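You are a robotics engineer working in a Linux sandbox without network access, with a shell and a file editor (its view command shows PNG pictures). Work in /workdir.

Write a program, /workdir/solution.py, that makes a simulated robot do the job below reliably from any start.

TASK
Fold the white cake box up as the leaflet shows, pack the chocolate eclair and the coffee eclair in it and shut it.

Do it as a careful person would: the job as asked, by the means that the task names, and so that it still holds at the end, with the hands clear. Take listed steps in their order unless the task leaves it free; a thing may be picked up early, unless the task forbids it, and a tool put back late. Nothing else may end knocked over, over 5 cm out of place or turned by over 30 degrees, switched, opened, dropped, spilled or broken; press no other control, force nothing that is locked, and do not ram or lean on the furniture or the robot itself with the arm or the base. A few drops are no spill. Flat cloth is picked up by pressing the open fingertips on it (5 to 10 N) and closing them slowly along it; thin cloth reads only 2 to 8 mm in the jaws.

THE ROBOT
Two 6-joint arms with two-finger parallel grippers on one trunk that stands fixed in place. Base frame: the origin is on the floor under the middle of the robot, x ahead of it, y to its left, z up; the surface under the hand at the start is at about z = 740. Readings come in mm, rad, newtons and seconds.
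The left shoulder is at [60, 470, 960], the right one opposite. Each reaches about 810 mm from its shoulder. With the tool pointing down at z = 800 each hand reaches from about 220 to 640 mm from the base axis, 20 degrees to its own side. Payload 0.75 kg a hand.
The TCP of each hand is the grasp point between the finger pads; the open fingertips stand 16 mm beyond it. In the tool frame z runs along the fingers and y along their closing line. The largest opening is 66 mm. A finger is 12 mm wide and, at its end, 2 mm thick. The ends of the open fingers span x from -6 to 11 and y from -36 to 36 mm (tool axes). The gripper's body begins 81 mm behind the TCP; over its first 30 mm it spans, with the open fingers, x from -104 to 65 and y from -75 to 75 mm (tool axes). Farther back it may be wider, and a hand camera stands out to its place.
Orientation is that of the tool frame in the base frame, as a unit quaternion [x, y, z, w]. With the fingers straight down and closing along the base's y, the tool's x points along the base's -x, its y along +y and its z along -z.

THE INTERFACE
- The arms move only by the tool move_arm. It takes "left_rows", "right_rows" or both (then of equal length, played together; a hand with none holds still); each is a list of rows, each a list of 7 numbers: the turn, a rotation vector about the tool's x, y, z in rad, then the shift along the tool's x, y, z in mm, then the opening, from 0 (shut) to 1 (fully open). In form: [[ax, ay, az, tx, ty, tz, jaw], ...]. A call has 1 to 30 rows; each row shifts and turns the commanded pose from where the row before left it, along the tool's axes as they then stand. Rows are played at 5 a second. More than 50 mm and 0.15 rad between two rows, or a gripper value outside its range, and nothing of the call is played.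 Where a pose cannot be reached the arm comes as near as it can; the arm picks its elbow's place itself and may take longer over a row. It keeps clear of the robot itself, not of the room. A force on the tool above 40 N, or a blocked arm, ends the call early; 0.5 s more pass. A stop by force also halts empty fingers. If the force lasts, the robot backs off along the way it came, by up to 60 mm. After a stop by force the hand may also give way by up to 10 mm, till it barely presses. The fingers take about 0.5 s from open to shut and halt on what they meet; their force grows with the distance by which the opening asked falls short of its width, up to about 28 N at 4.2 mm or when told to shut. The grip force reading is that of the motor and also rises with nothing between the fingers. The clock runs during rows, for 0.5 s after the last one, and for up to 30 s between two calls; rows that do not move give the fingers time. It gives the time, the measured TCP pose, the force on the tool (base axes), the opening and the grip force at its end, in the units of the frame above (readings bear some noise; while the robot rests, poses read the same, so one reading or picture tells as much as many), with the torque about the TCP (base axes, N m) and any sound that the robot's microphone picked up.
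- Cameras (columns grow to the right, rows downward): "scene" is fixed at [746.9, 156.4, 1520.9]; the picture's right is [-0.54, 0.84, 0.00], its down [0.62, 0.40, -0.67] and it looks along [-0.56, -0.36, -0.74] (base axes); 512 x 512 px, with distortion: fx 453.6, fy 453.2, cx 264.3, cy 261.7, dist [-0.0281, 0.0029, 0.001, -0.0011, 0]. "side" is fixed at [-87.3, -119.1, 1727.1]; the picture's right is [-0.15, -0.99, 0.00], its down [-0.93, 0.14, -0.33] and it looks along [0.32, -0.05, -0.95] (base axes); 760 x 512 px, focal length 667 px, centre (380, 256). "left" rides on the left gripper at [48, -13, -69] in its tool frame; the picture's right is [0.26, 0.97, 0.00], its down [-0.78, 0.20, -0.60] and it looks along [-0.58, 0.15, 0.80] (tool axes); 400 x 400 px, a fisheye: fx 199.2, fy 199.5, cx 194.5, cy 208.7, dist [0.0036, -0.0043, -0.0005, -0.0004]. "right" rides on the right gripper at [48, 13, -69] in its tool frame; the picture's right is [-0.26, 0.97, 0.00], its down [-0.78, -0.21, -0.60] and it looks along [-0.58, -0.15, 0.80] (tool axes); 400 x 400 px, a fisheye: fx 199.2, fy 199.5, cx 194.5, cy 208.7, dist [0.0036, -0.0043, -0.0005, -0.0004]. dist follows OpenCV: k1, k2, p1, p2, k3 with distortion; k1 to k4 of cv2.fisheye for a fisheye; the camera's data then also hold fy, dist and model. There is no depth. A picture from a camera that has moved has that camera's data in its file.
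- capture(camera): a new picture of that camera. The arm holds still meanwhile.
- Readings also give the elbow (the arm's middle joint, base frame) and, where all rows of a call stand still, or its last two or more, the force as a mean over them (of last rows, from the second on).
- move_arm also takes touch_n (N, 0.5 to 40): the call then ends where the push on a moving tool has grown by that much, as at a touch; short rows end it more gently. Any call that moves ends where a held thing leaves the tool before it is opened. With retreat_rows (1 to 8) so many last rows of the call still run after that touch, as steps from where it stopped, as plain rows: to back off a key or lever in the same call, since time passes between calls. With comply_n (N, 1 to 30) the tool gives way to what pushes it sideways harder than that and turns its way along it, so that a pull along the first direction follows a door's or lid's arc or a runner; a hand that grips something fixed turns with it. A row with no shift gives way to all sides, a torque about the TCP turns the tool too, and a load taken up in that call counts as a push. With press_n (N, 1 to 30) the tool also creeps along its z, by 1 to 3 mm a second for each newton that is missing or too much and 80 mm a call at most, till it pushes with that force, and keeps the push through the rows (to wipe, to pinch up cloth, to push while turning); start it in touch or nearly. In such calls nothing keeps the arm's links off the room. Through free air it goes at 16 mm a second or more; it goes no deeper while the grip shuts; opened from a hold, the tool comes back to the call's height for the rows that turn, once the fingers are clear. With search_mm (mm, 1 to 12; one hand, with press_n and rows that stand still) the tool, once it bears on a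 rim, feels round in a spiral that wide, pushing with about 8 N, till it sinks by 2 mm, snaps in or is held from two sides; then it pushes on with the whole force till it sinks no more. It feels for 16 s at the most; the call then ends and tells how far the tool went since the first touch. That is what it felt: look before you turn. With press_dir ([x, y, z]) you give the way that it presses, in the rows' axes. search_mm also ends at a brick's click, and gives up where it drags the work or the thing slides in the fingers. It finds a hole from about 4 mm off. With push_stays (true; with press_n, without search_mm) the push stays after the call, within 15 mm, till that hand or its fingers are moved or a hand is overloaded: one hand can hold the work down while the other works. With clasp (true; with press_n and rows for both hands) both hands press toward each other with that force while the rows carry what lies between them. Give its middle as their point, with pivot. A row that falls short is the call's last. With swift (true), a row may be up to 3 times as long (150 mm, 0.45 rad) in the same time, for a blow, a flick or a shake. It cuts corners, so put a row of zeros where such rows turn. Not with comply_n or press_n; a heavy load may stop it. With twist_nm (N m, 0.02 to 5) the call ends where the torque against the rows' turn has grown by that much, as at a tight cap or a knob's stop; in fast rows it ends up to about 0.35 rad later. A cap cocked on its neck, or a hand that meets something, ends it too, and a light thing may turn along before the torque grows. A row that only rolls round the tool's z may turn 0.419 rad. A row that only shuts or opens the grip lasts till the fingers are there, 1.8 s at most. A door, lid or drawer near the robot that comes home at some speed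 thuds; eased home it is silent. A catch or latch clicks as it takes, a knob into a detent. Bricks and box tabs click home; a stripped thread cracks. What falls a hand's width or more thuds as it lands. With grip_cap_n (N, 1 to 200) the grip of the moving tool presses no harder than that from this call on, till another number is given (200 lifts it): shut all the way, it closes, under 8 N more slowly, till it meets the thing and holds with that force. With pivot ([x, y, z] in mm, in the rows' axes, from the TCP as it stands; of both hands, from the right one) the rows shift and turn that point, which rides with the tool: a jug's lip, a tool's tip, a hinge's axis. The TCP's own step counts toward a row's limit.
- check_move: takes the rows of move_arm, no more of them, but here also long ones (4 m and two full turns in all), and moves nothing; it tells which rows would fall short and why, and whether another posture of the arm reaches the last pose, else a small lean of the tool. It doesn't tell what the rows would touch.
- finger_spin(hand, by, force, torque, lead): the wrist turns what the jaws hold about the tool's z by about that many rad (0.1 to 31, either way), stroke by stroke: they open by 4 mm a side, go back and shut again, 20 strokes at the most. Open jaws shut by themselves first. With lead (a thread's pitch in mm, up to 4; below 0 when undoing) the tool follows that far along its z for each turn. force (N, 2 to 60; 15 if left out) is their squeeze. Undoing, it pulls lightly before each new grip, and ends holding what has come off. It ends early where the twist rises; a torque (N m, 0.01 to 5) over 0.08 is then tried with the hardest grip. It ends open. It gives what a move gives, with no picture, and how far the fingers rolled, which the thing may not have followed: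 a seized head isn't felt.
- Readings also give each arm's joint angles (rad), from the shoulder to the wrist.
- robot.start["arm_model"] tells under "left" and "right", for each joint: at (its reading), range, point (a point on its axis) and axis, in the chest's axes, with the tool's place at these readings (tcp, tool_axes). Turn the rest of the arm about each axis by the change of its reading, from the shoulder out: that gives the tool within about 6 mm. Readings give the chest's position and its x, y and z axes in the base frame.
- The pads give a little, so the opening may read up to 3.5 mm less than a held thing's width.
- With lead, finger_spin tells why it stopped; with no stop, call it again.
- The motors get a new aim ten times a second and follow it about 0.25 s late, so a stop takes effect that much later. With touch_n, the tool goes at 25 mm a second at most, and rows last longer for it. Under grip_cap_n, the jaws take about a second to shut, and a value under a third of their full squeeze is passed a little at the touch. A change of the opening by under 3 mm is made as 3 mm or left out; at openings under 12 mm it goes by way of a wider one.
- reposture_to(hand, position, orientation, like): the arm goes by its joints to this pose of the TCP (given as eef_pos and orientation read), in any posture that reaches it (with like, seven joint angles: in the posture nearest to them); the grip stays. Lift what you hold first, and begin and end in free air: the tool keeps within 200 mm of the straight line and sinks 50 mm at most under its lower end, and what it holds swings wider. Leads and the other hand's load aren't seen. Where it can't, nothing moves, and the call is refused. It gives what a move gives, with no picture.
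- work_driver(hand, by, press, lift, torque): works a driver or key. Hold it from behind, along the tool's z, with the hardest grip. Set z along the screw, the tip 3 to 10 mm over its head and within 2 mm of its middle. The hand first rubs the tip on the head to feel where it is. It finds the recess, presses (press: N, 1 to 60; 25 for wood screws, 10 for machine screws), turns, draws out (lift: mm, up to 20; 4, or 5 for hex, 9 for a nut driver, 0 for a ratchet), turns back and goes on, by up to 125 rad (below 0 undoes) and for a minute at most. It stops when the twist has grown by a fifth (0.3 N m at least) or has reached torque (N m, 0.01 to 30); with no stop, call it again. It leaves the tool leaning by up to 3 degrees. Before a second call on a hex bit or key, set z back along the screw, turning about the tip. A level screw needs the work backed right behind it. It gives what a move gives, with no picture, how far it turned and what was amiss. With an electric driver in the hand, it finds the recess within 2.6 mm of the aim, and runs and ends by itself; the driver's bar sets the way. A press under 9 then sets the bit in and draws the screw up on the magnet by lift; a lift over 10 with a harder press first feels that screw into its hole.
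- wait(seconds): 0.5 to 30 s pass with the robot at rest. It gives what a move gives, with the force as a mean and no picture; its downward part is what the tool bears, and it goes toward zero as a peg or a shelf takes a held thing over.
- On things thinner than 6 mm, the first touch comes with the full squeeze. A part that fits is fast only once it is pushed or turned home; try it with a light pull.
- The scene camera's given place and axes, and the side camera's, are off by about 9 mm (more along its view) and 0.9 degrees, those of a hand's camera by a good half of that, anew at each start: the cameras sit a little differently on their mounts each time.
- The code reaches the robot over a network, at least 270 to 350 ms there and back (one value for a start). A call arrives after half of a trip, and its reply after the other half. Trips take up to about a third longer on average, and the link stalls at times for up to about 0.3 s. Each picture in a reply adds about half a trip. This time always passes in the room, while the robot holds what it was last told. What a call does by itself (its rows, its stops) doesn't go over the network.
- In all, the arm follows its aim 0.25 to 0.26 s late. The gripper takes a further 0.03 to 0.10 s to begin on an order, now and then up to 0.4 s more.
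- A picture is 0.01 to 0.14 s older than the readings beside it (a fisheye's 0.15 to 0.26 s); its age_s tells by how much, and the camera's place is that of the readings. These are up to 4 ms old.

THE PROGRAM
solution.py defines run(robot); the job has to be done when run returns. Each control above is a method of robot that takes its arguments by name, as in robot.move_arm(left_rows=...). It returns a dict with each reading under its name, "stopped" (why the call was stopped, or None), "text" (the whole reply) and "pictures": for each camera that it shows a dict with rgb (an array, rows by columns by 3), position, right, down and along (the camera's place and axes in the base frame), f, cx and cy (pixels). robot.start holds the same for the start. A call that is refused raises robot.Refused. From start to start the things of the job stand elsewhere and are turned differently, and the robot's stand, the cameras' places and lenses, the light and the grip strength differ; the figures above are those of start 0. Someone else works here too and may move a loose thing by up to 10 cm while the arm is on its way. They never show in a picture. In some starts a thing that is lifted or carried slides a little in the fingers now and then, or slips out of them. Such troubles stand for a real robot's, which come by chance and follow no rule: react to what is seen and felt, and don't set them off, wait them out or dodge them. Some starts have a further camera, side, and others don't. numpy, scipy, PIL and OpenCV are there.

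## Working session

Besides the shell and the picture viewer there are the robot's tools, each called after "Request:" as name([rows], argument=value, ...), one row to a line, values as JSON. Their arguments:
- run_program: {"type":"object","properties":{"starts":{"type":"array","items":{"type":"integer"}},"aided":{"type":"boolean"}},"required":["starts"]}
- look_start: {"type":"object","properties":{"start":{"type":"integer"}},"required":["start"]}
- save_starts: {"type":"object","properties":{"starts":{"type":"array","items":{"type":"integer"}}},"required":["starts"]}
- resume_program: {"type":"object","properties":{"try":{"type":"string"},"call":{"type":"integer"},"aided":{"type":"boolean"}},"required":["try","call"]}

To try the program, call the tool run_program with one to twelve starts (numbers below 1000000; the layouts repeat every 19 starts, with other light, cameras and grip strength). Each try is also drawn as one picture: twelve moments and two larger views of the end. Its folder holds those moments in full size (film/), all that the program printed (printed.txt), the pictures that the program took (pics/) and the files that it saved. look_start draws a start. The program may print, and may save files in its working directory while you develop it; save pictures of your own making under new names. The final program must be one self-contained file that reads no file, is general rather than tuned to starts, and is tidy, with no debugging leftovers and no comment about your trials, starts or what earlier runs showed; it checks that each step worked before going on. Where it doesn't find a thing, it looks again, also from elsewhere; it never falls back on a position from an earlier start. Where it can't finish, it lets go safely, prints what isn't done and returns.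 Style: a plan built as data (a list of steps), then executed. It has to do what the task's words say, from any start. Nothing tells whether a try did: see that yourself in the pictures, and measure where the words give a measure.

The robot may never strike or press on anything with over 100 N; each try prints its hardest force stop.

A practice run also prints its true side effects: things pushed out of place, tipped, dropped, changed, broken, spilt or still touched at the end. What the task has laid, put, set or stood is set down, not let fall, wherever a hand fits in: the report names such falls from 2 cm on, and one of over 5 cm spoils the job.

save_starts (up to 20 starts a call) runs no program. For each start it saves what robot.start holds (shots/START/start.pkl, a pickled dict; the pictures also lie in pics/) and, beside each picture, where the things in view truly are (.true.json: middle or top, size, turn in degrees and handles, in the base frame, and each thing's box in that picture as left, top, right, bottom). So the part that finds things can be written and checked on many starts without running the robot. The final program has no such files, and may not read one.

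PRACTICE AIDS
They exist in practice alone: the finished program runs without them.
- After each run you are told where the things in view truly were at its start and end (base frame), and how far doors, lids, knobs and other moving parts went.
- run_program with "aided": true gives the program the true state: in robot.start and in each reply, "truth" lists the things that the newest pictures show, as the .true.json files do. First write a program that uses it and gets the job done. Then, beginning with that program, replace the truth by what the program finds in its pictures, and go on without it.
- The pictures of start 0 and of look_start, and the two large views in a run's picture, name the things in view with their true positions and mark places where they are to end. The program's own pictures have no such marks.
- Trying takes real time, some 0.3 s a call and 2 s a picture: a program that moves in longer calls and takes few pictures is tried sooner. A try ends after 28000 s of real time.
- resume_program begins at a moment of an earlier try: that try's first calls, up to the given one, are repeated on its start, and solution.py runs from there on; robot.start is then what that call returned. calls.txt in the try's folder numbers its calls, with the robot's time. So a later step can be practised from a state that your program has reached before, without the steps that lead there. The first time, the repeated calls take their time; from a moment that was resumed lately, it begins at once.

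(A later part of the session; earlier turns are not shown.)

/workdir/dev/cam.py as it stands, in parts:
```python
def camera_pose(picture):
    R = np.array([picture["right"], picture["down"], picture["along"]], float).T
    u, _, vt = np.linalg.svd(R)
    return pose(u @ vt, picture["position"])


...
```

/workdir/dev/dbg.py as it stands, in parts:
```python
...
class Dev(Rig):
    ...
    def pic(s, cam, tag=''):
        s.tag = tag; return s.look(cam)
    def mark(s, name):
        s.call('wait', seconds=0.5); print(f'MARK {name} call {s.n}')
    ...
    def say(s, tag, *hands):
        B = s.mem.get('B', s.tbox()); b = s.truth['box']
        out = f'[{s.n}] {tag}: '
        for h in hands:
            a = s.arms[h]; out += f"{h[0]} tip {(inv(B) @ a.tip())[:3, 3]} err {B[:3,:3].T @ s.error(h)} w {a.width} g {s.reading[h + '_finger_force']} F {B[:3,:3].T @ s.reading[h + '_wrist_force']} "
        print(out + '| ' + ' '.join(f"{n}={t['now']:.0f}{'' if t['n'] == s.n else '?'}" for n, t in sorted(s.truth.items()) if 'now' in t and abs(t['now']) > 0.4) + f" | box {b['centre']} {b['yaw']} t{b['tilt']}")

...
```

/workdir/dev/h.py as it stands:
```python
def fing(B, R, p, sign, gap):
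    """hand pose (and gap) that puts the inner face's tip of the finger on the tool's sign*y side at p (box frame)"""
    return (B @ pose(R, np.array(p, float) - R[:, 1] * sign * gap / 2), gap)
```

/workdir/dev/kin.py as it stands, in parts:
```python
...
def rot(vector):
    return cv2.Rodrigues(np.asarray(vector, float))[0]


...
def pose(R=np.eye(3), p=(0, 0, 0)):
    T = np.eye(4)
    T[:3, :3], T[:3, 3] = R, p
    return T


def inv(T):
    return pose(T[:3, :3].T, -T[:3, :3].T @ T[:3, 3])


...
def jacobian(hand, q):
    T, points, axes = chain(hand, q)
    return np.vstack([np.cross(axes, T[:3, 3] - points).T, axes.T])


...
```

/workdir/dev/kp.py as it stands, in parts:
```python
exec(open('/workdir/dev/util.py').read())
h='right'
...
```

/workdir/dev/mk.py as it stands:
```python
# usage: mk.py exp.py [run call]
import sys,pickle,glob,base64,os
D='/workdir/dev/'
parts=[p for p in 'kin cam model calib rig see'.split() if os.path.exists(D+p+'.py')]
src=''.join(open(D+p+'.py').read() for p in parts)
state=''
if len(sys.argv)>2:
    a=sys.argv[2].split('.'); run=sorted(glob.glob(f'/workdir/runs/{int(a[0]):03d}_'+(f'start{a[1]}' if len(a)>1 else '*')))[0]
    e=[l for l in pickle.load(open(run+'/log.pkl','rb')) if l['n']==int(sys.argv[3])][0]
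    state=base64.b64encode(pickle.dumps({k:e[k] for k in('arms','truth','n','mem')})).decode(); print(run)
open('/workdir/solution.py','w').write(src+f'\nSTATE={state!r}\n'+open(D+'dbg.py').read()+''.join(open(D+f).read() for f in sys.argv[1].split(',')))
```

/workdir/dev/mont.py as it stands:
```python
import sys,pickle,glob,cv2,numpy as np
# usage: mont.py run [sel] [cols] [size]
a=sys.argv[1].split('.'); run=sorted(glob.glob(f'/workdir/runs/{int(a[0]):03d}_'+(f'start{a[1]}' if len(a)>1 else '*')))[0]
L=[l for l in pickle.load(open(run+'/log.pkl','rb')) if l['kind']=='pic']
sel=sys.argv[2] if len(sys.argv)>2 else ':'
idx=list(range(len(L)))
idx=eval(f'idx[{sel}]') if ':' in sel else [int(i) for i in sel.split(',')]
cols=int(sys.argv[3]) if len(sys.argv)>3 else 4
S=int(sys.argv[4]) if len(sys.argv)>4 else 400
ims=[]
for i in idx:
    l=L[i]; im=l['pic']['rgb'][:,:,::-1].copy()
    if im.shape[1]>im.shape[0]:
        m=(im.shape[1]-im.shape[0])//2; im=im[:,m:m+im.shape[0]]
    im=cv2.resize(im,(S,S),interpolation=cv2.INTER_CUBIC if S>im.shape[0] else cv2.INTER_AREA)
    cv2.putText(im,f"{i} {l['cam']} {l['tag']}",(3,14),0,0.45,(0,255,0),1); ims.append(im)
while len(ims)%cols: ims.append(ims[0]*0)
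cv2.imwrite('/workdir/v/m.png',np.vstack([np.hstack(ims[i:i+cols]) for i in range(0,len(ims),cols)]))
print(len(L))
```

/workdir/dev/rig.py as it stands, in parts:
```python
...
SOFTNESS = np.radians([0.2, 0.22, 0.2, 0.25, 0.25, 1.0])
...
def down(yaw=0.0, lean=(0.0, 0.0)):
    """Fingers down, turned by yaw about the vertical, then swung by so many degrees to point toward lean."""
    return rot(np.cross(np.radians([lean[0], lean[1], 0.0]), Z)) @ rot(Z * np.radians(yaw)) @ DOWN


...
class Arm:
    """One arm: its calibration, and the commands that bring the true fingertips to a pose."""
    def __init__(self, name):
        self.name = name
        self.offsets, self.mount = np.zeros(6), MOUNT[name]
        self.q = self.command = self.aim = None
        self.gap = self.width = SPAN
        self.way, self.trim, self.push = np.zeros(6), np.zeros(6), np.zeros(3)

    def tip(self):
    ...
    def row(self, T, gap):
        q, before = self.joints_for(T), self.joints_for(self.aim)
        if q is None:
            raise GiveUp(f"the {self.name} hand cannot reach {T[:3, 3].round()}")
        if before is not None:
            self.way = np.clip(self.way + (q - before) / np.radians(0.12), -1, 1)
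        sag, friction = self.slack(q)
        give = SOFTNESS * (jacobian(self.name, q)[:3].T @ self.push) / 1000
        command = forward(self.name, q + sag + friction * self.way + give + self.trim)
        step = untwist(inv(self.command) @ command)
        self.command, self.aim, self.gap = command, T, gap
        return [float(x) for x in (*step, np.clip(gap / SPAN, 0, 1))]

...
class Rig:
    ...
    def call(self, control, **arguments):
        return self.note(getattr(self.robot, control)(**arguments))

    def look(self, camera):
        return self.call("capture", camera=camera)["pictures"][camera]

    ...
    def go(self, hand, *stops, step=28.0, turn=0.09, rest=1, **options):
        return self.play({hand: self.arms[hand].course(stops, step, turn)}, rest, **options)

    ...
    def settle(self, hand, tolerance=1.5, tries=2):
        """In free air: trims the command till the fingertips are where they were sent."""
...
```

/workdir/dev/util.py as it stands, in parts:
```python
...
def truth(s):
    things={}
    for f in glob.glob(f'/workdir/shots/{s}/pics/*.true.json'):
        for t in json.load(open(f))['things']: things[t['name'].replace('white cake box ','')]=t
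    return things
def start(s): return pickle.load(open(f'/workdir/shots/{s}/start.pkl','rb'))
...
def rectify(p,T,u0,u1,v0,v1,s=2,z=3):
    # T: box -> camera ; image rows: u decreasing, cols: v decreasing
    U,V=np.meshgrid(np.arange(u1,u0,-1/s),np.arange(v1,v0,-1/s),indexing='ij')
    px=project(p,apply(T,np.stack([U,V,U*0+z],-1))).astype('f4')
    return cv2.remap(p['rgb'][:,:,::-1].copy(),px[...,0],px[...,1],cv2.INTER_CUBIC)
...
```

Request:
resume_program(try="007_start13", call=20, aided=true)

```text
start 13: the program ran to its end; ended at 99 s after 31 calls; force stops 0; side effects: none; picture: runs/011_start13/film.png
truly, at the start (base frame, mm): white cake box middle [326.0, -93.0, 741.0], turned 166.0 degrees; chocolate eclair middle [421.0, 221.0, 756.0], turned -158.0 degrees; white cake box inside top [326.0, -95.0, 743.0], turned 166.0 degrees; coffee eclair middle [351.0, 193.0, 756.0], turned -158.0 degrees; white cake box back wall middle [299.0, -201.0, 741.0], turned to -0.0 degrees (shut 90.0, open 0.0); white cake box left side middle [429.0, -119.0, 741.0], turned to 0.0 degrees (shut 90.0, open 0.0); white cake box right side middle [223.0, -67.0, 741.0], turned to 0.0 degrees (shut 90.0, open 0.0); white cake box front wall middle [353.0, 15.0, 741.0], turned to -0.0 degrees (shut 90.0, open 0.0); white cake box left back ear middle [402.0, -226.0, 741.0], turned to 0.0 degrees (shut 90.0, open 0.0); white cake box right back ear middle [197.0, -175.0, 741.0], turned to 0.0 degrees (shut 90.0, open 0.0); white cake box wall top middle [360.0, 42.0, 741.0], turned to -0.0 degrees (shut 90.0, open 0.0); white cake box left front ear middle [456.0, -10.0, 741.0], turned to -0.0 degrees (shut 90.0, open 0.0); small baking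 tray middle [386.0, 207.0, 745.0], turned -158.0 degrees; white cake box right front ear middle [251.0, 42.0, 741.0], turned to -0.0 degrees (shut 90.0, open 0.0); white cake box inner wall middle [367.0, 69.0, 741.0], turned to 0.0 degrees (shut 90.0, open 0.0); white cake box lid middle [274.0, -304.0, 741.0], turned to 0.0 degrees (shut 90.0, open 0.0)
truly, at the end (base frame, mm): white cake box middle [327.0, -90.0, 742.0], turned 165.0 degrees; chocolate eclair middle [421.0, 221.0, 756.0], turned -158.0 degrees; white cake box inside top [326.0, -91.0, 743.0], turned 165.0 degrees; coffee eclair middle [351.0, 193.0, 756.0], turned -158.0 degrees; white cake box inner wall middle [369.0, 72.0, 742.0], turned to -0.0 degrees (shut 90.0, open 0.0); white cake box wall top middle [362.0, 45.0, 742.0], turned to -0.0 degrees (shut 90.0, open 0.0); white cake box left front ear middle [458.0, -7.0, 743.0], turned to -0.2 degrees (shut 90.0, open 0.0); white cake box left side middle [430.0, -116.0, 743.0], turned to 4.2 degrees (shut 90.0, open 0.0); white cake box front wall middle [355.0, 18.0, 742.0], turned to -0.2 degrees (shut 90.0, open 0.0); small baking tray middle [386.0, 207.0, 745.0], turned -158.0 degrees; white cake box left back ear middle [402.0, -223.0, 743.0], turned to 0.0 degrees (shut 90.0, open 0.0); white cake box back wall middle [299.0, -197.0, 742.0], turned to 0.1 degrees (shut 90.0, open 0.0); white cake box right front ear middle [252.0, 46.0, 742.0], turned to -0.3 degrees (shut 90.0, open 0.0); cake box leaflet middle [626.0, -170.0, 873.0], turned -97.0 degrees; white cake box right side middle [224.0, -63.0, 742.0], turned to -0.0 degrees (shut 90.0, open 0.0); white cake box left lid wing middle [365.0, -327.0, 742.0], turned to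 0.1 degrees (shut 90.0, open 0.0)
truly, parts that move: white cake box back wall turns from 90 (shut) to 0 (open) degrees: -0 at the start, -0 to 0.1 on the way, 0.1 at the end; white cake box left side turns from 90 (shut) to 0 (open) degrees: 0 at the start, 0 to 17 on the way, 4.2 at the end; white cake box right side turns from 90 (shut) to 0 (open) degrees: 0 at the start, 0 to 0 on the way, -0 at the end; white cake box front wall turns from 90 (shut) to 0 (open) degrees: -0 at the start, -0.2 to -0 on the way, -0.2 at the end; white cake box left back ear turns from 90 (shut) to 0 (open) degrees: 0 at the start, 0 to 0.1 on the way, 0 at the end; white cake box right back ear turns from 90 (shut) to 0 (open) degrees: 0 at the start, 0 to 0 on the way, 0 at the end; white cake box wall top turns from 90 (shut) to 0 (open) degrees: -0 at the start, -0 to -0 on the way, -0 at the end; white cake box left front ear turns from 90 (shut) to 0 (open) degrees: -0 at the start, -0.2 to -0 on the way, -0.2 at the end
[25] above: r tip [104.8   0.5   9.8] err [-0.2  0.5 -0.7] w 65.9 g 0.1 F [ -8.2 -13.2   2.4] |  | box [326.0, -93.0, 741.0] 166.0 t0
[26] down: r tip [104.9   0.7   2.1] err [-0.   0.7  0.5] w 65.9 g 0.1 F [-5.3 -9.3  4.4] |  | box [326.0, -93.0, 741.0] 166.0 t0
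[27] press: r tip [105.7   0.7  -0. ] err [ 0.8  0.7 -1.6] w 65.5 g 0.0 F [ 2.5  5.  24.3] |  | box [326.0, -93.0, 741.0] 166.0 t0
[28] gap: r tip [106.5  -0.1  -0.3] err [ 5.  -0.1 -2. ] w 59.4 g 2.8 F [6.8 9.4 7.3] |  | box [328.0, -93.0, 741.0] 166.0 t0
[29] cap: r tip [104.3  -0.2   0. ] err [ 3.8 -0.2 -1.7] w 56.1 g 8.2 F [ 9.3 12.7  7.3] |  | box [328.0, -93.0, 741.0] 165.0 t0
[32] th2: r tip [104.6  -0.4   1.7] err [ 4.1 -0.4 -2.3] w 55.9 g 7.5 F [ 9.1 11.1  8.9] | far side=5 | box [328.0, -93.0, 741.0] 165.0 t0
[34] th6: r tip [104.2  -0.3   3.8] err [ 3.9 -0.3 -2.2] w 55.9 g 7.4 F [ 6.4  9.6 10.6] | far side=10 | box [328.0, -93.0, 741.0] 165.0 t0
[36] th12: r tip [103.4  -0.3   7.3] err [ 3.6 -0.3 -1.6] w 55.4 g 6.5 F [ 6.9 12.   9.4] | far side=17 | box [328.0, -93.0, 741.0] 165.0 t0
[39] th20: r tip [98.2 -0.5  9.3] err [-0.3 -0.5 -3.3] w 42.4 g 0.1 F [2.6 9.5 9.1] | far side=4 | box [330.0, -94.0, 741.0] 165.0 t0
[41] th30: r tip [94.4 -0.8 11.6] err [ 3.6 -0.8 -2.3] w 38.4 g 0.1 F [2.8 7.7 9.9] | far side=4 | box [330.0, -94.0, 741.0] 165.0 t0
[44] th40: r tip [92.1 -0.3 14.6] err [ 5.  -0.3 -1. ] w 37.7 g 0.0 F [ 0.   2.2 21.1] | far side=4 | box [330.0, -94.0, 741.0] 165.0 t0
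[46] th48: r tip [90.1 -0.9 15.4] err [ 5.1 -0.9 -1.9] w 37.2 g 0.1 F [ 0.7  3.7 17.9] | far side=4 | box [330.0, -94.0, 741.0] 165.0 t0
MARK th48 call 47
[49] open: r tip [98.3 -0.4 26.1] err [ 4.3 -0.4 -1.4] w 64.3 g 0.1 F [1.5 3.8 5.8] | far side=4 | box [330.0, -94.0, 741.0] 165.0 t0
[50] up: r tip [103.    2.7  98.4] err [2.4 2.7 1.9] w 65.7 g 0.0 F [-0.7 -1.5 -7.6] | far side=4 | box [327.0, -90.0, 742.0] 165.0 t0
[51] : | far side=4 | box [327.0, -90.0, 742.0] 165.0 t0
```

```bash
cd /workdir
cat > dev/e7.py <<'E'
def main(g):
    B = g.mem['B']; h = 'right'; a = g.arms[h]
    g.go('left', B @ pose(down(-90, (0, -30)), [60, 190, 50]))
    f = lambda u, z, th, gap: fing(B, down(90, (th, 0)), (u, 0, z), 1, gap)
    U = 71
    def look(t): g.pic('left', t); g.say(t, h)
    g.go(h, f(U, 60, -2.5, 66)); g.go(h, f(U, 12, -2.5, 66), step=10); g.settle(h)
    g.go(h, f(U, 3, -2.5, 66), step=3)
    a.push = -20 * Z
    g.go(h, a.aim); g.say('press', h)
    g.go(h, f(U, 3, -2.5, 60), step=1.5, rest=0)
    g.go(h, (f(U, 3, -2.5, 56)[0], 40), rest=3, grip_cap_n=7); g.say(f'cap', h)
    g.go(h, (f(U, 3, 30, 55)[0], 40), turn=0.12, rest=0); look('30')
    g.go(h, f(U, 3, 30, 66), rest=1); look('open')
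    g.go(h, f(U, 3, -2, 66), rest=1); look('back')
    g.mark('lifted')
    # second: close while turning a little
    g.go(h, (f(U, 3, -2, 56)[0], 40), rest=3); look('cap')
    g.go(h, (f(U, 3, 15, 50)[0], 30), rest=2); look('15')
    g.go(h, (f(U, 3, 30, 40)[0], 20), rest=2); look('30')
    g.go(h, (f(U, 3, 25, 25)[0], 10), rest=2); look('25')
    g.go(h, (f(U+4, 3, 5, 8)[0], 0), rest=2); look('5')
    g.go(h, f(U+4, 3, 5, 40), rest=2); look('open')
    a.push = 0 * Z
    g.go(h, f(U, 80, 5, 40), rest=3); look('up')
E
python3 dev/mk.py h.py,e7.py 7 20
```

```text
/workdir/runs/007_start13
```

Request:
resume_program(try="007_start13", call=20, aided=true)

```text
start 13: the program crashed; ended at 97 s after 29 calls; force stops 0; side effects: cake box is still touched; cake box left side is still touched; picture: runs/012_start13/film.png
truly, at the start (base frame, mm): white cake box middle [326.0, -93.0, 741.0], turned 166.0 degrees; chocolate eclair middle [421.0, 221.0, 756.0], turned -158.0 degrees; white cake box inside top [326.0, -95.0, 743.0], turned 166.0 degrees; coffee eclair middle [351.0, 193.0, 756.0], turned -158.0 degrees; white cake box back wall middle [299.0, -201.0, 741.0], turned to -0.0 degrees (shut 90.0, open 0.0); white cake box left side middle [429.0, -119.0, 741.0], turned to 0.0 degrees (shut 90.0, open 0.0); white cake box right side middle [223.0, -67.0, 741.0], turned to 0.0 degrees (shut 90.0, open 0.0); white cake box front wall middle [353.0, 15.0, 741.0], turned to -0.0 degrees (shut 90.0, open 0.0); white cake box left back ear middle [402.0, -226.0, 741.0], turned to 0.0 degrees (shut 90.0, open 0.0); white cake box right back ear middle [197.0, -175.0, 741.0], turned to 0.0 degrees (shut 90.0, open 0.0); white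 cake box wall top middle [360.0, 42.0, 741.0], turned to -0.0 degrees (shut 90.0, open 0.0); white cake box left front ear middle [456.0, -10.0, 741.0], turned to -0.0 degrees (shut 90.0, open 0.0); small baking tray middle [386.0, 207.0, 745.0], turned -158.0 degrees; white cake box right front ear middle [251.0, 42.0, 741.0], turned to -0.0 degrees (shut 90.0, open 0.0); white cake box inner wall middle [367.0, 69.0, 741.0], turned to 0.0 degrees (shut 90.0, open 0.0); white cake box lid middle [274.0, -304.0, 741.0], turned to 0.0 degrees (shut 90.0, open 0.0)
truly, at the end (base frame, mm): white cake box middle [320.0, -93.0, 741.0], turned 165.0 degrees; chocolate eclair middle [421.0, 221.0, 756.0], turned -158.0 degrees; white cake box inside top [320.0, -95.0, 743.0], turned 165.0 degrees; coffee eclair middle [351.0, 193.0, 756.0], turned -158.0 degrees; white cake box left side middle [422.0, -121.0, 745.0], turned to 7.3 degrees (shut 90.0, open 0.0); white cake box inner wall middle [364.0, 68.0, 742.0], turned to -0.0 degrees (shut 90.0, open 0.0); white cake box wall top middle [357.0, 41.0, 742.0], turned to -0.1 degrees (shut 90.0, open 0.0); white cake box left front ear middle [452.0, -13.0, 745.0], turned to 0.1 degrees (shut 90.0, open 0.0); white cake box left back ear middle [393.0, -228.0, 745.0], turned to 0.1 degrees (shut 90.0, open 0.0); white cake box front wall middle [350.0, 14.0, 742.0], turned to 0.3 degrees (shut 90.0, open 0.0); small baking tray middle [386.0, 207.0, 745.0], turned -158.0 degrees; white cake box back wall middle [291.0, -200.0, 741.0], turned to 0.1 degrees (shut 90.0, open 0.0); white cake box right front ear middle [248.0, 44.0, 742.0], turned to 0.2 degrees (shut 90.0, open 0.0); white cake box right side middle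 [218.0, -65.0, 742.0], turned to 0.1 degrees (shut 90.0, open 0.0); cake box leaflet middle [626.0, -170.0, 873.0], turned -97.0 degrees; white cake box left lid wing middle [354.0, -331.0, 742.0], turned to 0.0 degrees (shut 90.0, open 0.0)
truly, parts that move: white cake box back wall turns from 90 (shut) to 0 (open) degrees: -0 at the start, -0 to 0.1 on the way, 0.1 at the end; white cake box left side turns from 90 (shut) to 0 (open) degrees: 0 at the start, 0 to 38.1 on the way, 7.3 at the end; white cake box right side turns from 90 (shut) to 0 (open) degrees: 0 at the start, 0 to 0.1 on the way, 0.1 at the end; white cake box front wall turns from 90 (shut) to 0 (open) degrees: -0 at the start, -0 to 0.3 on the way, 0.3 at the end; white cake box left back ear turns from 90 (shut) to 0 (open) degrees: 0 at the start, 0 to 0.1 on the way, 0.1 at the end; white cake box right back ear turns from 90 (shut) to 0 (open) degrees: 0 at the start, 0 to 0 on the way, 0 at the end; white cake box wall top turns from 90 (shut) to 0 (open) degrees: -0 at the start, -0.1 to -0 on the way, -0.1 at the end; white cake box left front ear turns from 90 (shut) to 0 (open) degrees: -0 at the start, -0 to 0.2 on the way, 0.1 at the end
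0
[31] 30: r tip [93.2 -1.9 12.9] err [-1.6 -1.9 -3.8] w 42.1 g 0.1 F [ 0.7  7.  10.1] |  | box [327.0, -93.0, 741.0] 165.0 t0
[33] open: r tip [101.8  -3.2  18.3] err [ 2.2 -3.2 -1.2] w 65.1 g 0.1 F [ -3.2 -11.7  14.9] |  | box [326.0, -93.0, 741.0] 166.0 t0
[35] back: r tip [107.6  -2.8   0. ] err [ 3.6 -2.8 -1.8] w 65.9 g 0.4 F [ -7.1 -12.7  24.4] |  | box [326.0, -93.0, 741.0] 166.0 t0
MARK lifted call 36
[38] cap: r tip [103.9  -3.3  -0.2] err [ 4.9 -3.3 -2.2] w 55.9 g 8.7 F [10.  11.5 11. ] | far side=0 | box [327.0, -93.0, 741.0] 165.0 t0
[40] 15: r tip [102.3  -3.1   9. ] err [ 7.2 -3.1 -0.5] w 54.9 g 5.0 F [ 7.   9.9 12.1] | far side=20 | box [327.0, -93.0, 741.0] 165.0 t0
[42] 30: r tip [97.8 -2.4 15.8] err [ 9.5 -2.4  2.8] w 53.2 g 6.7 F [ 3.6  1.5 19.5] | far side=38 | box [327.0, -93.0, 741.0] 165.0 t0
[44] 25: r tip [99.6 -3.  13.8] err [17.3 -3.   5.5] w 53.6 g 7.4 F [ 4.  -7.2 17. ] | far side=33 | box [327.0, -93.0, 741.0] 165.0 t0
[46] 5: r tip [97.7 -5.5  3.8] err [18.7 -5.5  0.4] w 53.6 g 6.7 F [ 3.  -6.9 21.2] | far side=9 | box [320.0, -93.0, 741.0] 165.0 t0
[48] open: r tip [98.1 -5.3  3.8] err [ 3.1 -5.3 -0.9] w 53.8 g 7.9 F [ -7.4 -14.3  26.2] | far side=7 | box [320.0, -93.0, 741.0] 165.0 t0
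Traceback (most recent call last):
  File "solution.py", line 568, in run
    main(Dev(robot))
    ~~~~^^^^^^^^^^^^
  File "solution.py", line 598, in main
    g.go(h, f(U, 80, 5, 40), rest=3); look('up')
    ~~~~^^^^^^^^^^^^^^^^^^^^^^^^^^^^
  File "solution.py", line 505, in go
    return self.play({hand: self.arms[hand].course(stops, step, turn)}, rest, **options)
           ~~~~~~~~~^^^^^^^^^^^^^^^^^^^^^^^^^^^^^^^^^^^^^^^^^^^^^^^^^^^^^^^^^^^^^^^^^^^^
  File "solution.py", line 494, in play
    reply = self.call("move_arm", **rows, **options)
  File "solution.py", line 544, in call
    r = super().call(control, **kw)
  File "solution.py", line 475, in call
    return self.note(getattr(self.robot, control)(**arguments))
                     ~~~~~~~~~~~~~~~~~~~~~~~~~~~~^^^^^^^^^^^^^
Refused: row 1 steps farther than a row can; nothing moved
```

```bash
cd /workdir && head -5 runs/012*/printed.txt; python3 dev/mont.py 12 : 4 400
```

```text
[27] press: r tip [102.8  -1.8   0.4] err [-1.1 -1.8 -1.2] w 65.4 g 0.1 F [-3.9 -5.2 28.1] |  | box [326.0, -93.0, 741.0] 166.0 t0
[29] cap: r tip [104.   -2.1   0.3] err [ 5.  -2.1 -1.4] w 56.0 g 4.9 F [ 8.3 10.8  9.3] |  | box [327.0, -93.0, 741.0] 166.0 t0
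[31] 30: r tip [93.2 -1.9 12.9] err [-1.6 -1.9 -3.8] w 42.1 g 0.1 F [ 0.7  7.  10.1] |  | box [327.0, -93.0, 741.0] 165.0 t0
[33] open: r tip [101.8  -3.2  18.3] err [ 2.2 -3.2 -1.2] w 65.1 g 0.1 F [ -3.2 -11.7  14.9] |  | box [326.0, -93.0, 741.0] 166.0 t0
[35] back: r tip [107.6  -2.8   0. ] err [ 3.6 -2.8 -1.8] w 65.9 g 0.4 F [ -7.1 -12.7  24.4] |  | box [326.0, -93.0, 741.0] 166.0 t0
9
```

View /workdir/v/m.png

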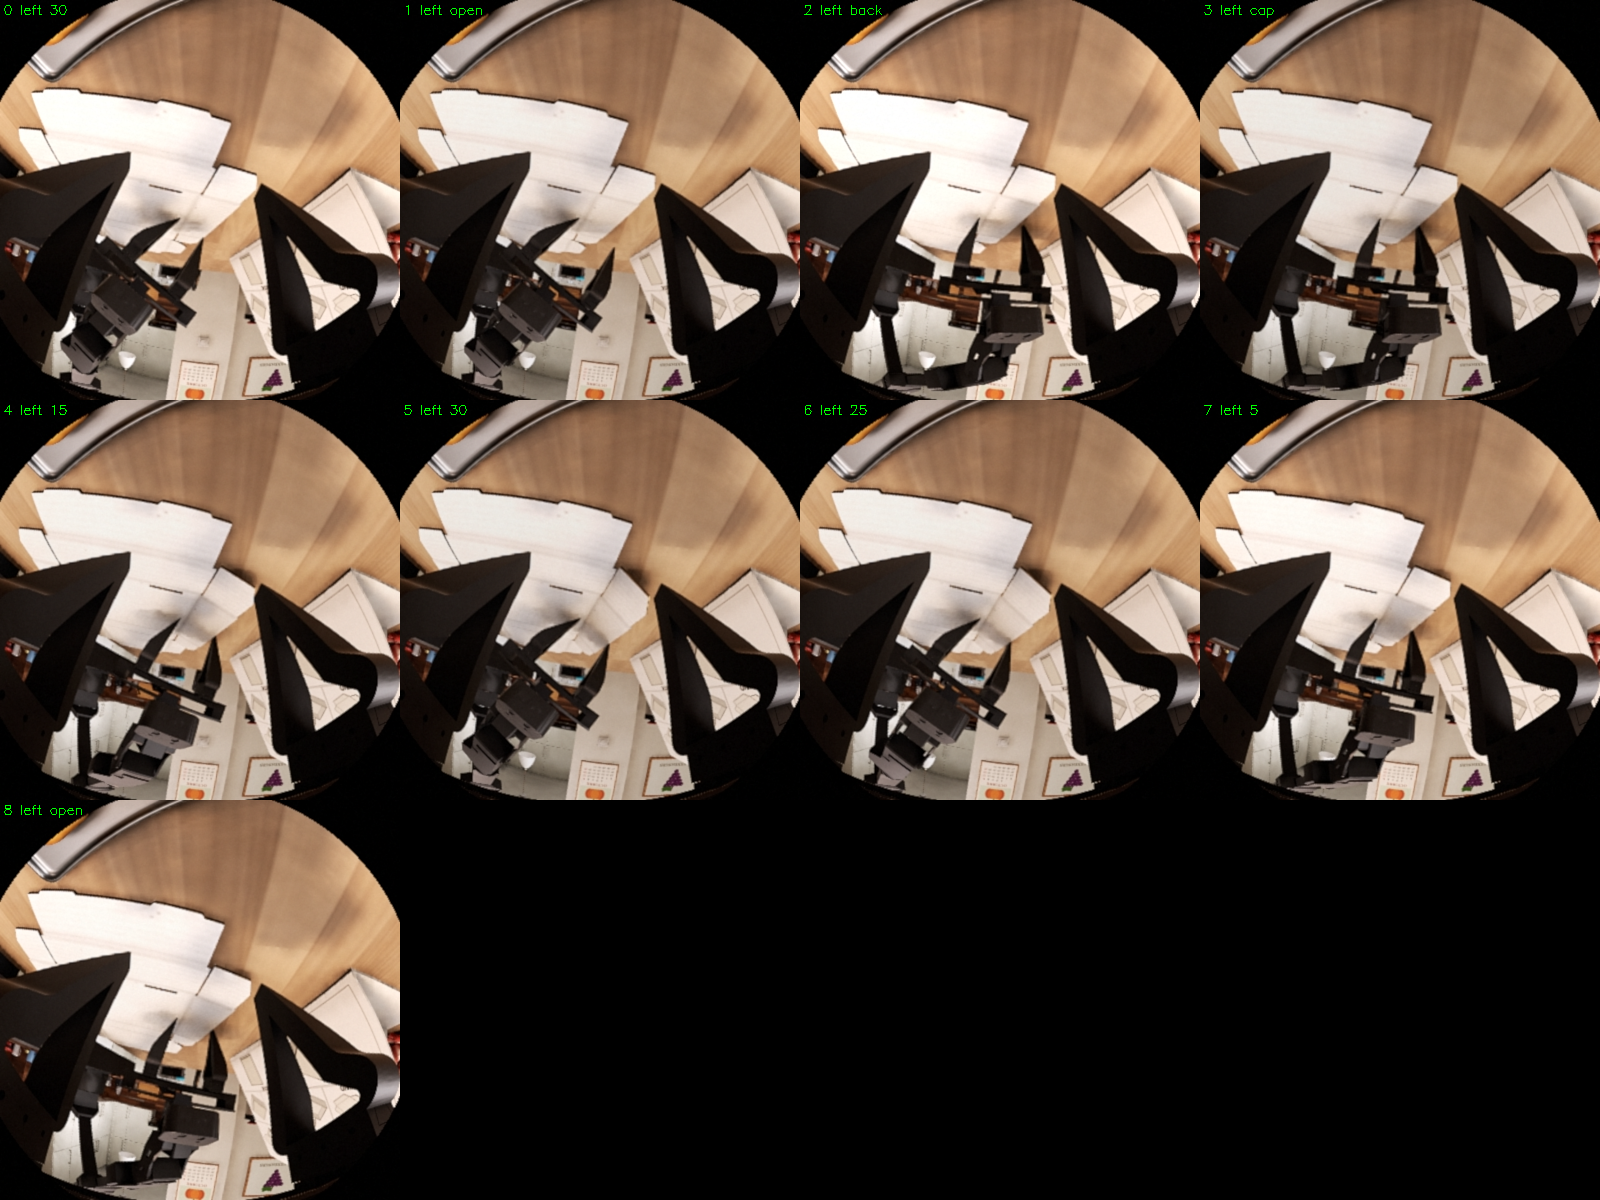

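```bash
cd /workdir
cat > dev/maps.py <<'E'
exec(open('/workdir/dev/util.py').read())
ims=[]
for s in range(19):
    st=start(s); t=truth(s); p=st['pictures']['side']
    T=inv(camera_pose(p))@pose(p=[0,0,740])
    im=rectify(p,T,50,850,-800,600,s=0.28,z=0)
    P=lambda x,y:(int((600-y)*.28),int((850-x)*.28))
    cv2.circle(im,P(60,470),int(606*.28),(0,255,0),1); cv2.circle(im,P(60,470),int(706*.28),(0,160,0),1); cv2.circle(im,P(60,-470),int(606*.28),(0,0,255),1)
    cv2.putText(im,str(s),(3,14),0,0.5,(0,255,255),1); ims.append(im)
    b=t['white cake box']; tr=t['small baking tray']; l=t.get('cake box leaflet',{})
    print(s,b['centre'][:2],round((b['yaw']+360)%360-180),tr['centre'][:2],tr['yaw'],l.get('centre'),l.get('yaw'))
ims.append(ims[0]*0)
cv2.imwrite('/workdir/v/m.png',np.vstack([np.hstack(ims[i:i+4]) for i in range(0,20,4)]))
E
python3 dev/maps.py
```

```text
0 [302.0, -275.0] 3 [258.0, 120.0] -162.0 [586.0, -262.0, 873.0] -87.0Traceback (most recent call last):
  File "/workdir/dev/maps.py", line 10, in <module>
    b=t['white cake box']; tr=t['small baking tray']; l=t.get('cake box leaflet',{})
                              ~^^^^^^^^^^^^^^^^^^^^^
KeyError: 'small baking tray'
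```

View /workdir/v/m.png

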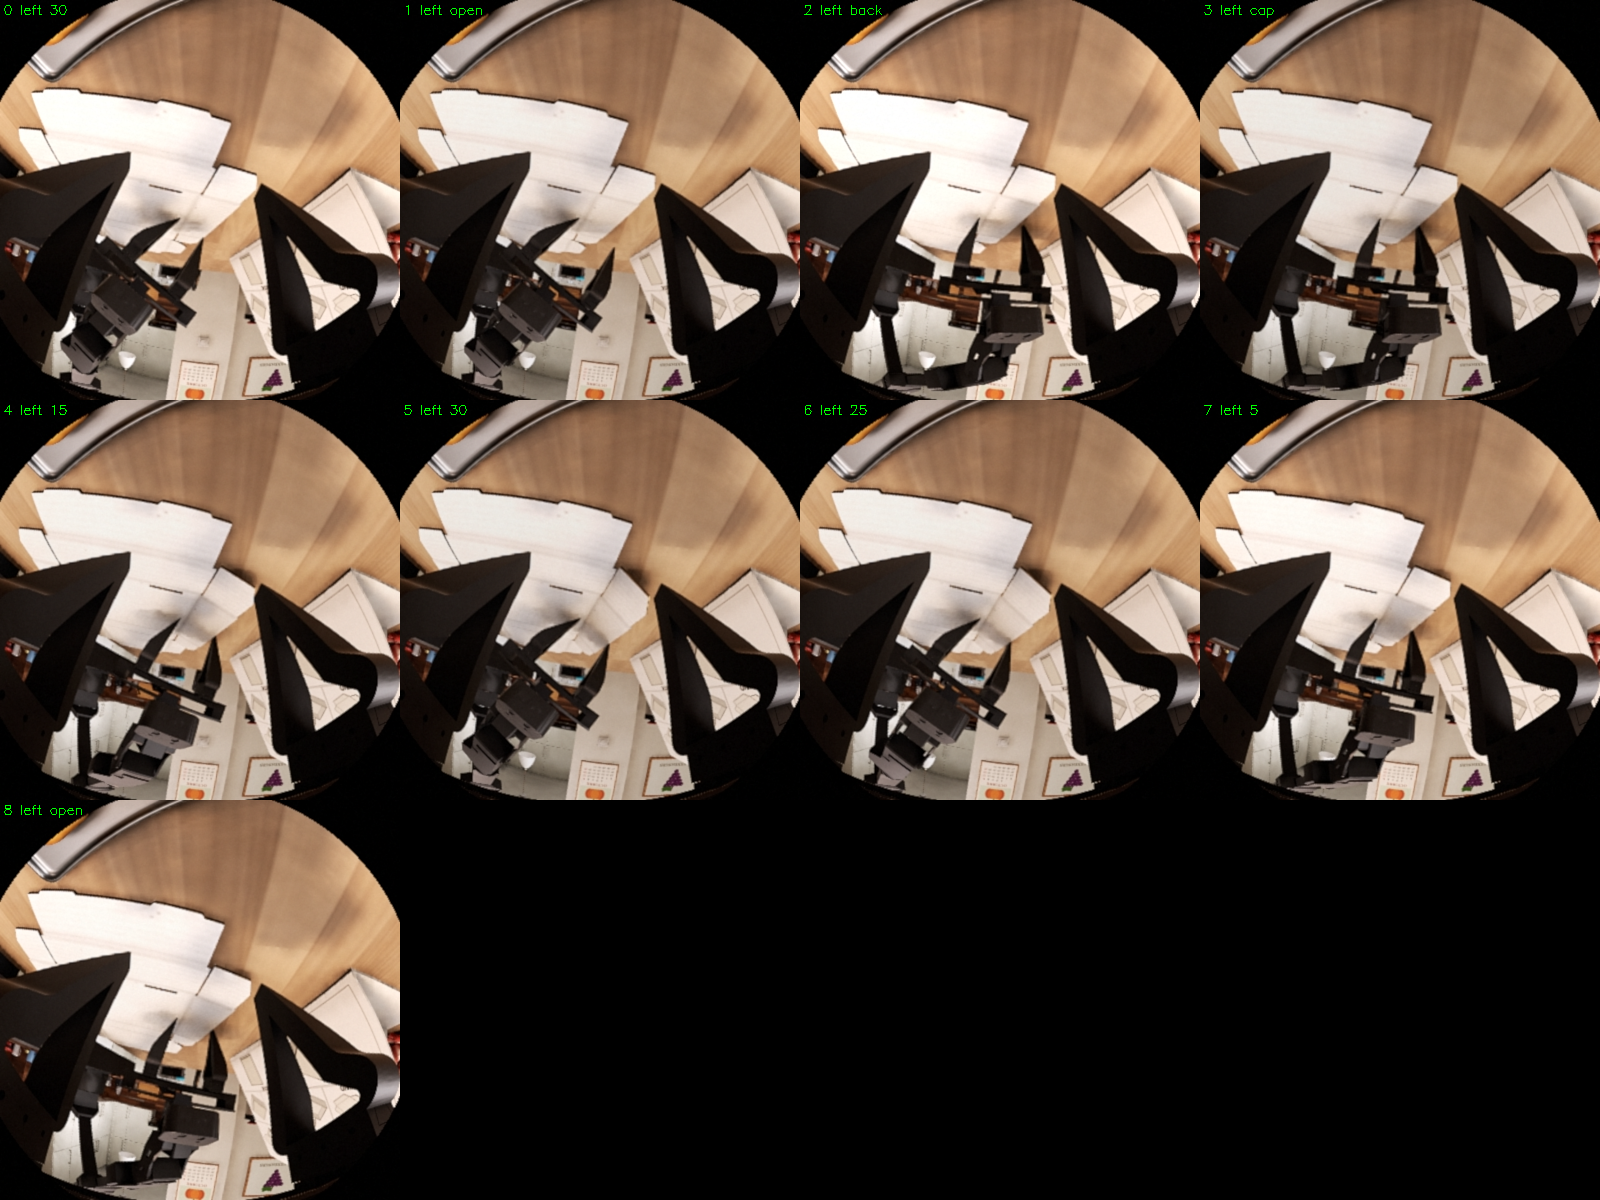

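```bash
cd /workdir && sed -i "s/tr=t\['small baking tray'\]/tr=[v for k,v in t.items() if 'tray' in k or 'plate' in k or 'board' in k]; tr=tr[0] if tr else dict(centre=[0,0],yaw=0,name=list(t))/; s/tr\['yaw'\],l.get/tr['yaw'],tr['name'],tr.get('size'),l.get/" dev/maps.py && python3 dev/maps.py
```

```text
0 [302.0, -275.0] 3 [258.0, 120.0] -162.0 small baking tray [170.0, 140.0, 10.0] [586.0, -262.0, 873.0] -87.0
1 [317.0, -82.0] -15 [0, 0] 0 ['white cake box', 'chocolate eclair', 'inside', 'coffee eclair', 'front wall', 'left side', 'wall top', 'left front ear', 'right side', 'inner wall', 'back wall', 'right front ear', 'left back ear', 'right back ear', 'cake box leaflet', 'lid'] None [633.0, -140.0, 873.0] -88.0
2 [349.0, -236.0] 3 [468.0, 164.0] -105.0 small baking tray [170.0, 140.0, 10.0] [674.0, -267.0, 873.0] -89.0
3 [362.0, -198.0] -11 [400.0, 172.0] -147.0 small baking tray [170.0, 140.0, 10.0] None None
4 [461.0, -240.0] -16 [0, 0] 0 ['white cake box', 'chocolate eclair', 'inside', 'coffee eclair', 'back wall', 'right back ear', 'right side', 'left back ear', 'left side', 'lid', 'right lid wing', 'front wall', 'right front ear', 'left lid wing', 'wall top', 'cake box leaflet'] None [729.0, -290.0, 873.0] -89.0
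5 [456.0, -298.0] 4 [422.0, 90.0] -146.0 small baking tray [170.0, 140.0, 10.0] None None
6 [345.0, -47.0] -16 [369.0, 255.0] 67.0 small baking tray [170.0, 140.0, 10.0] None None
7 [360.0, -211.0] -3 [412.0, 201.0] -145.0 small baking tray [170.0, 140.0, 10.0] [609.0, -202.0, 873.0] -100.0
8 [379.0, -308.0] 7 [411.0, 130.0] -113.0 small baking tray [170.0, 140.0, 10.0] [620.0, -350.0, 873.0] -89.0
9 [343.0, -146.0] -11 [354.0, 171.0] -128.0 small baking tray [170.0, 140.0, 10.0] [620.0, -190.0, 873.0] -100.0
10 [360.0, -146.0] -14 [420.0, 243.0] 62.0 small baking tray [170.0, 140.0, 10.0] None None
11 [358.0, -158.0] -16 [420.0, 254.0] -147.0 small baking tray [170.0, 140.0, 10.0] None None
12 [284.0, -47.0] 7 [328.0, 313.0] -164.0 small baking tray [170.0, 140.0, 10.0] [578.0, -92.0, 873.0] -85.0
13 [326.0, -93.0] -14 [386.0, 207.0] -158.0 small baking tray [170.0, 140.0, 10.0] None None
14 [400.0, -194.0] -5 [356.0, 236.0] 77.0 small baking tray [170.0, 140.0, 10.0] [646.0, -208.0, 873.0] -92.0
15 [467.0, -165.0] -8 [420.0, 148.0] 2.0 small baking tray [170.0, 140.0, 10.0] None None
16 [436.0, -211.0] 4 [0, 0] 0 ['white cake box', 'chocolate eclair', 'inside', 'coffee eclair', 'front wall', 'right front ear', 'right side', 'wall top', 'inner wall', 'left front ear', 'left side', 'back wall', 'right back ear', 'left back ear', 'lid', 'right lid wing'] None None None
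17 [385.0, -240.0] -13 [440.0, 126.0] 75.0 small baking tray [170.0, 140.0, 10.0] [650.0, -300.0, 873.0] -91.0
18 [349.0, -184.0] 10 [353.0, 309.0] 7.0 small baking tray [170.0, 140.0, 10.0] [632.0, -148.0, 873.0] -96.0
```

View /workdir/v/m.png

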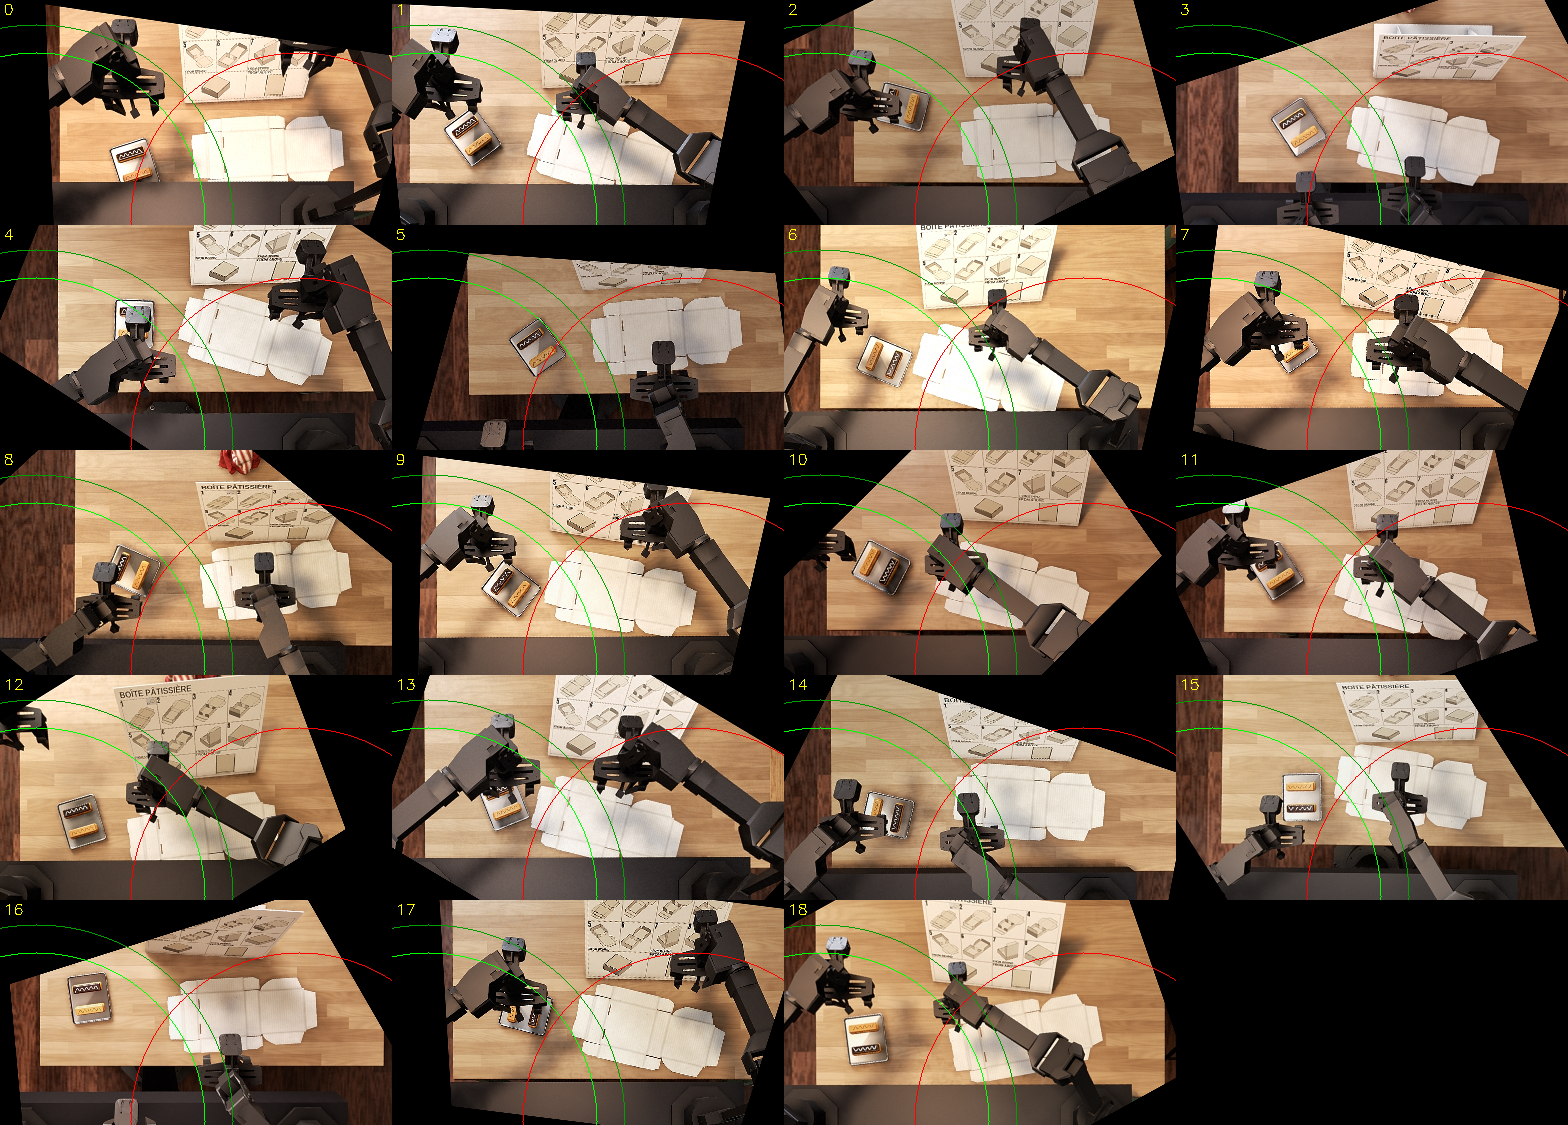

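```bash
cd /workdir
python3 - <<'E'
s=open('/workdir/dev/rig.py').read()
s=s.replace('''        give = SOFTNESS * (jacobian(self.name, q)[:3].T @ self.push) / 1000
''','''        self.load = self.load + np.clip(self.push - self.load, -7, 7)
        give = SOFTNESS * (jacobian(self.name, q)[:3].T @ self.load) / 1000
''')
s=s.replace('''        self.way, self.trim, self.push = np.zeros(6), np.zeros(6), np.zeros(3)
''','''        self.way, self.trim = np.zeros(6), np.zeros(6)
        self.push, self.load = np.zeros(3), np.zeros(3)
''')
open('/workdir/dev/rig.py','w').write(s)
E
cat > dev/h.py <<'E'
def fing(B, R, p, sign, gap):
    """hand pose (and gap) that puts the inner face's tip of the finger on the tool's sign*y side at p (box frame)"""
    return (B @ pose(R, np.array(p, float) - R[:, 1] * sign * gap / 2), gap)
def hinge(u, v, deg): return pose(rot(Z * np.radians(deg)), [u, v, 0])
E
cat > dev/e7.py <<'E'
def main(g):
    B = g.mem['B']; h = 'right'; a = g.arms[h]
    g.go('left', B @ pose(down(-90, (0, -30)), [60, 190, 50]))
    H = B @ hinge(81.5, 0, 0); L = 49
    def f(th, gap, z=3, cmd=None): return fing(H, down(90, (th, 0)), (-9, 0, z), 1, gap)[0], gap if cmd is None else cmd
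    def look(t): g.pic('left', t); g.say(t, h)
    g.go(h, f(-2, 66, 60)); g.go(h, f(-2, 66, 12), step=10); g.settle(h)
    g.go(h, f(-2, 66), step=3, rest=0)
    a.push = -20 * Z
    g.go(h, a.aim, rest=3); g.say('press', h)
    for k in range(3):
        g.go(h, f(-2, L + 7, cmd=L - 9), rest=4, grip_cap_n=7); g.say(f'cap', h)
        g.go(h, f(32, L - 2, cmd=L - 9), turn=0.07, rest=1); look('32'); ok = a.width > L - 3
        g.go(h, f(32, 66), f(-2, 66), rest=1); look('back')
        if ok: break
    g.mark('lifted')
    g.go(h, f(-2, 50, cmd=30), rest=4); look('cap')
    g.go(h, f(-2, 40, cmd=20), rest=4); look('cap')
    g.go(h, f(30, a.width - 6, cmd=20), rest=2); look('30')
    g.go(h, f(30, 55), f(-2, 55), rest=1); look('back')
    g.go(h, f(-2, 40), f(-2, 30), f(-2, 20), f(-2, 10, cmd=0), step=3, rest=4); look('closed')
    g.go(h, f(18, 10, cmd=0), rest=2); look('18')
    g.go(h, f(18, 30), f(0, 30), rest=2); look('open')
    a.push = 0 * Z
    g.go(h, f(0, 30, 90), rest=3); look('up')
    g.call('wait', seconds=20); look('later')
E
python3 dev/mk.py h.py,e7.py 7 20
```

```text
/workdir/runs/007_start13
```

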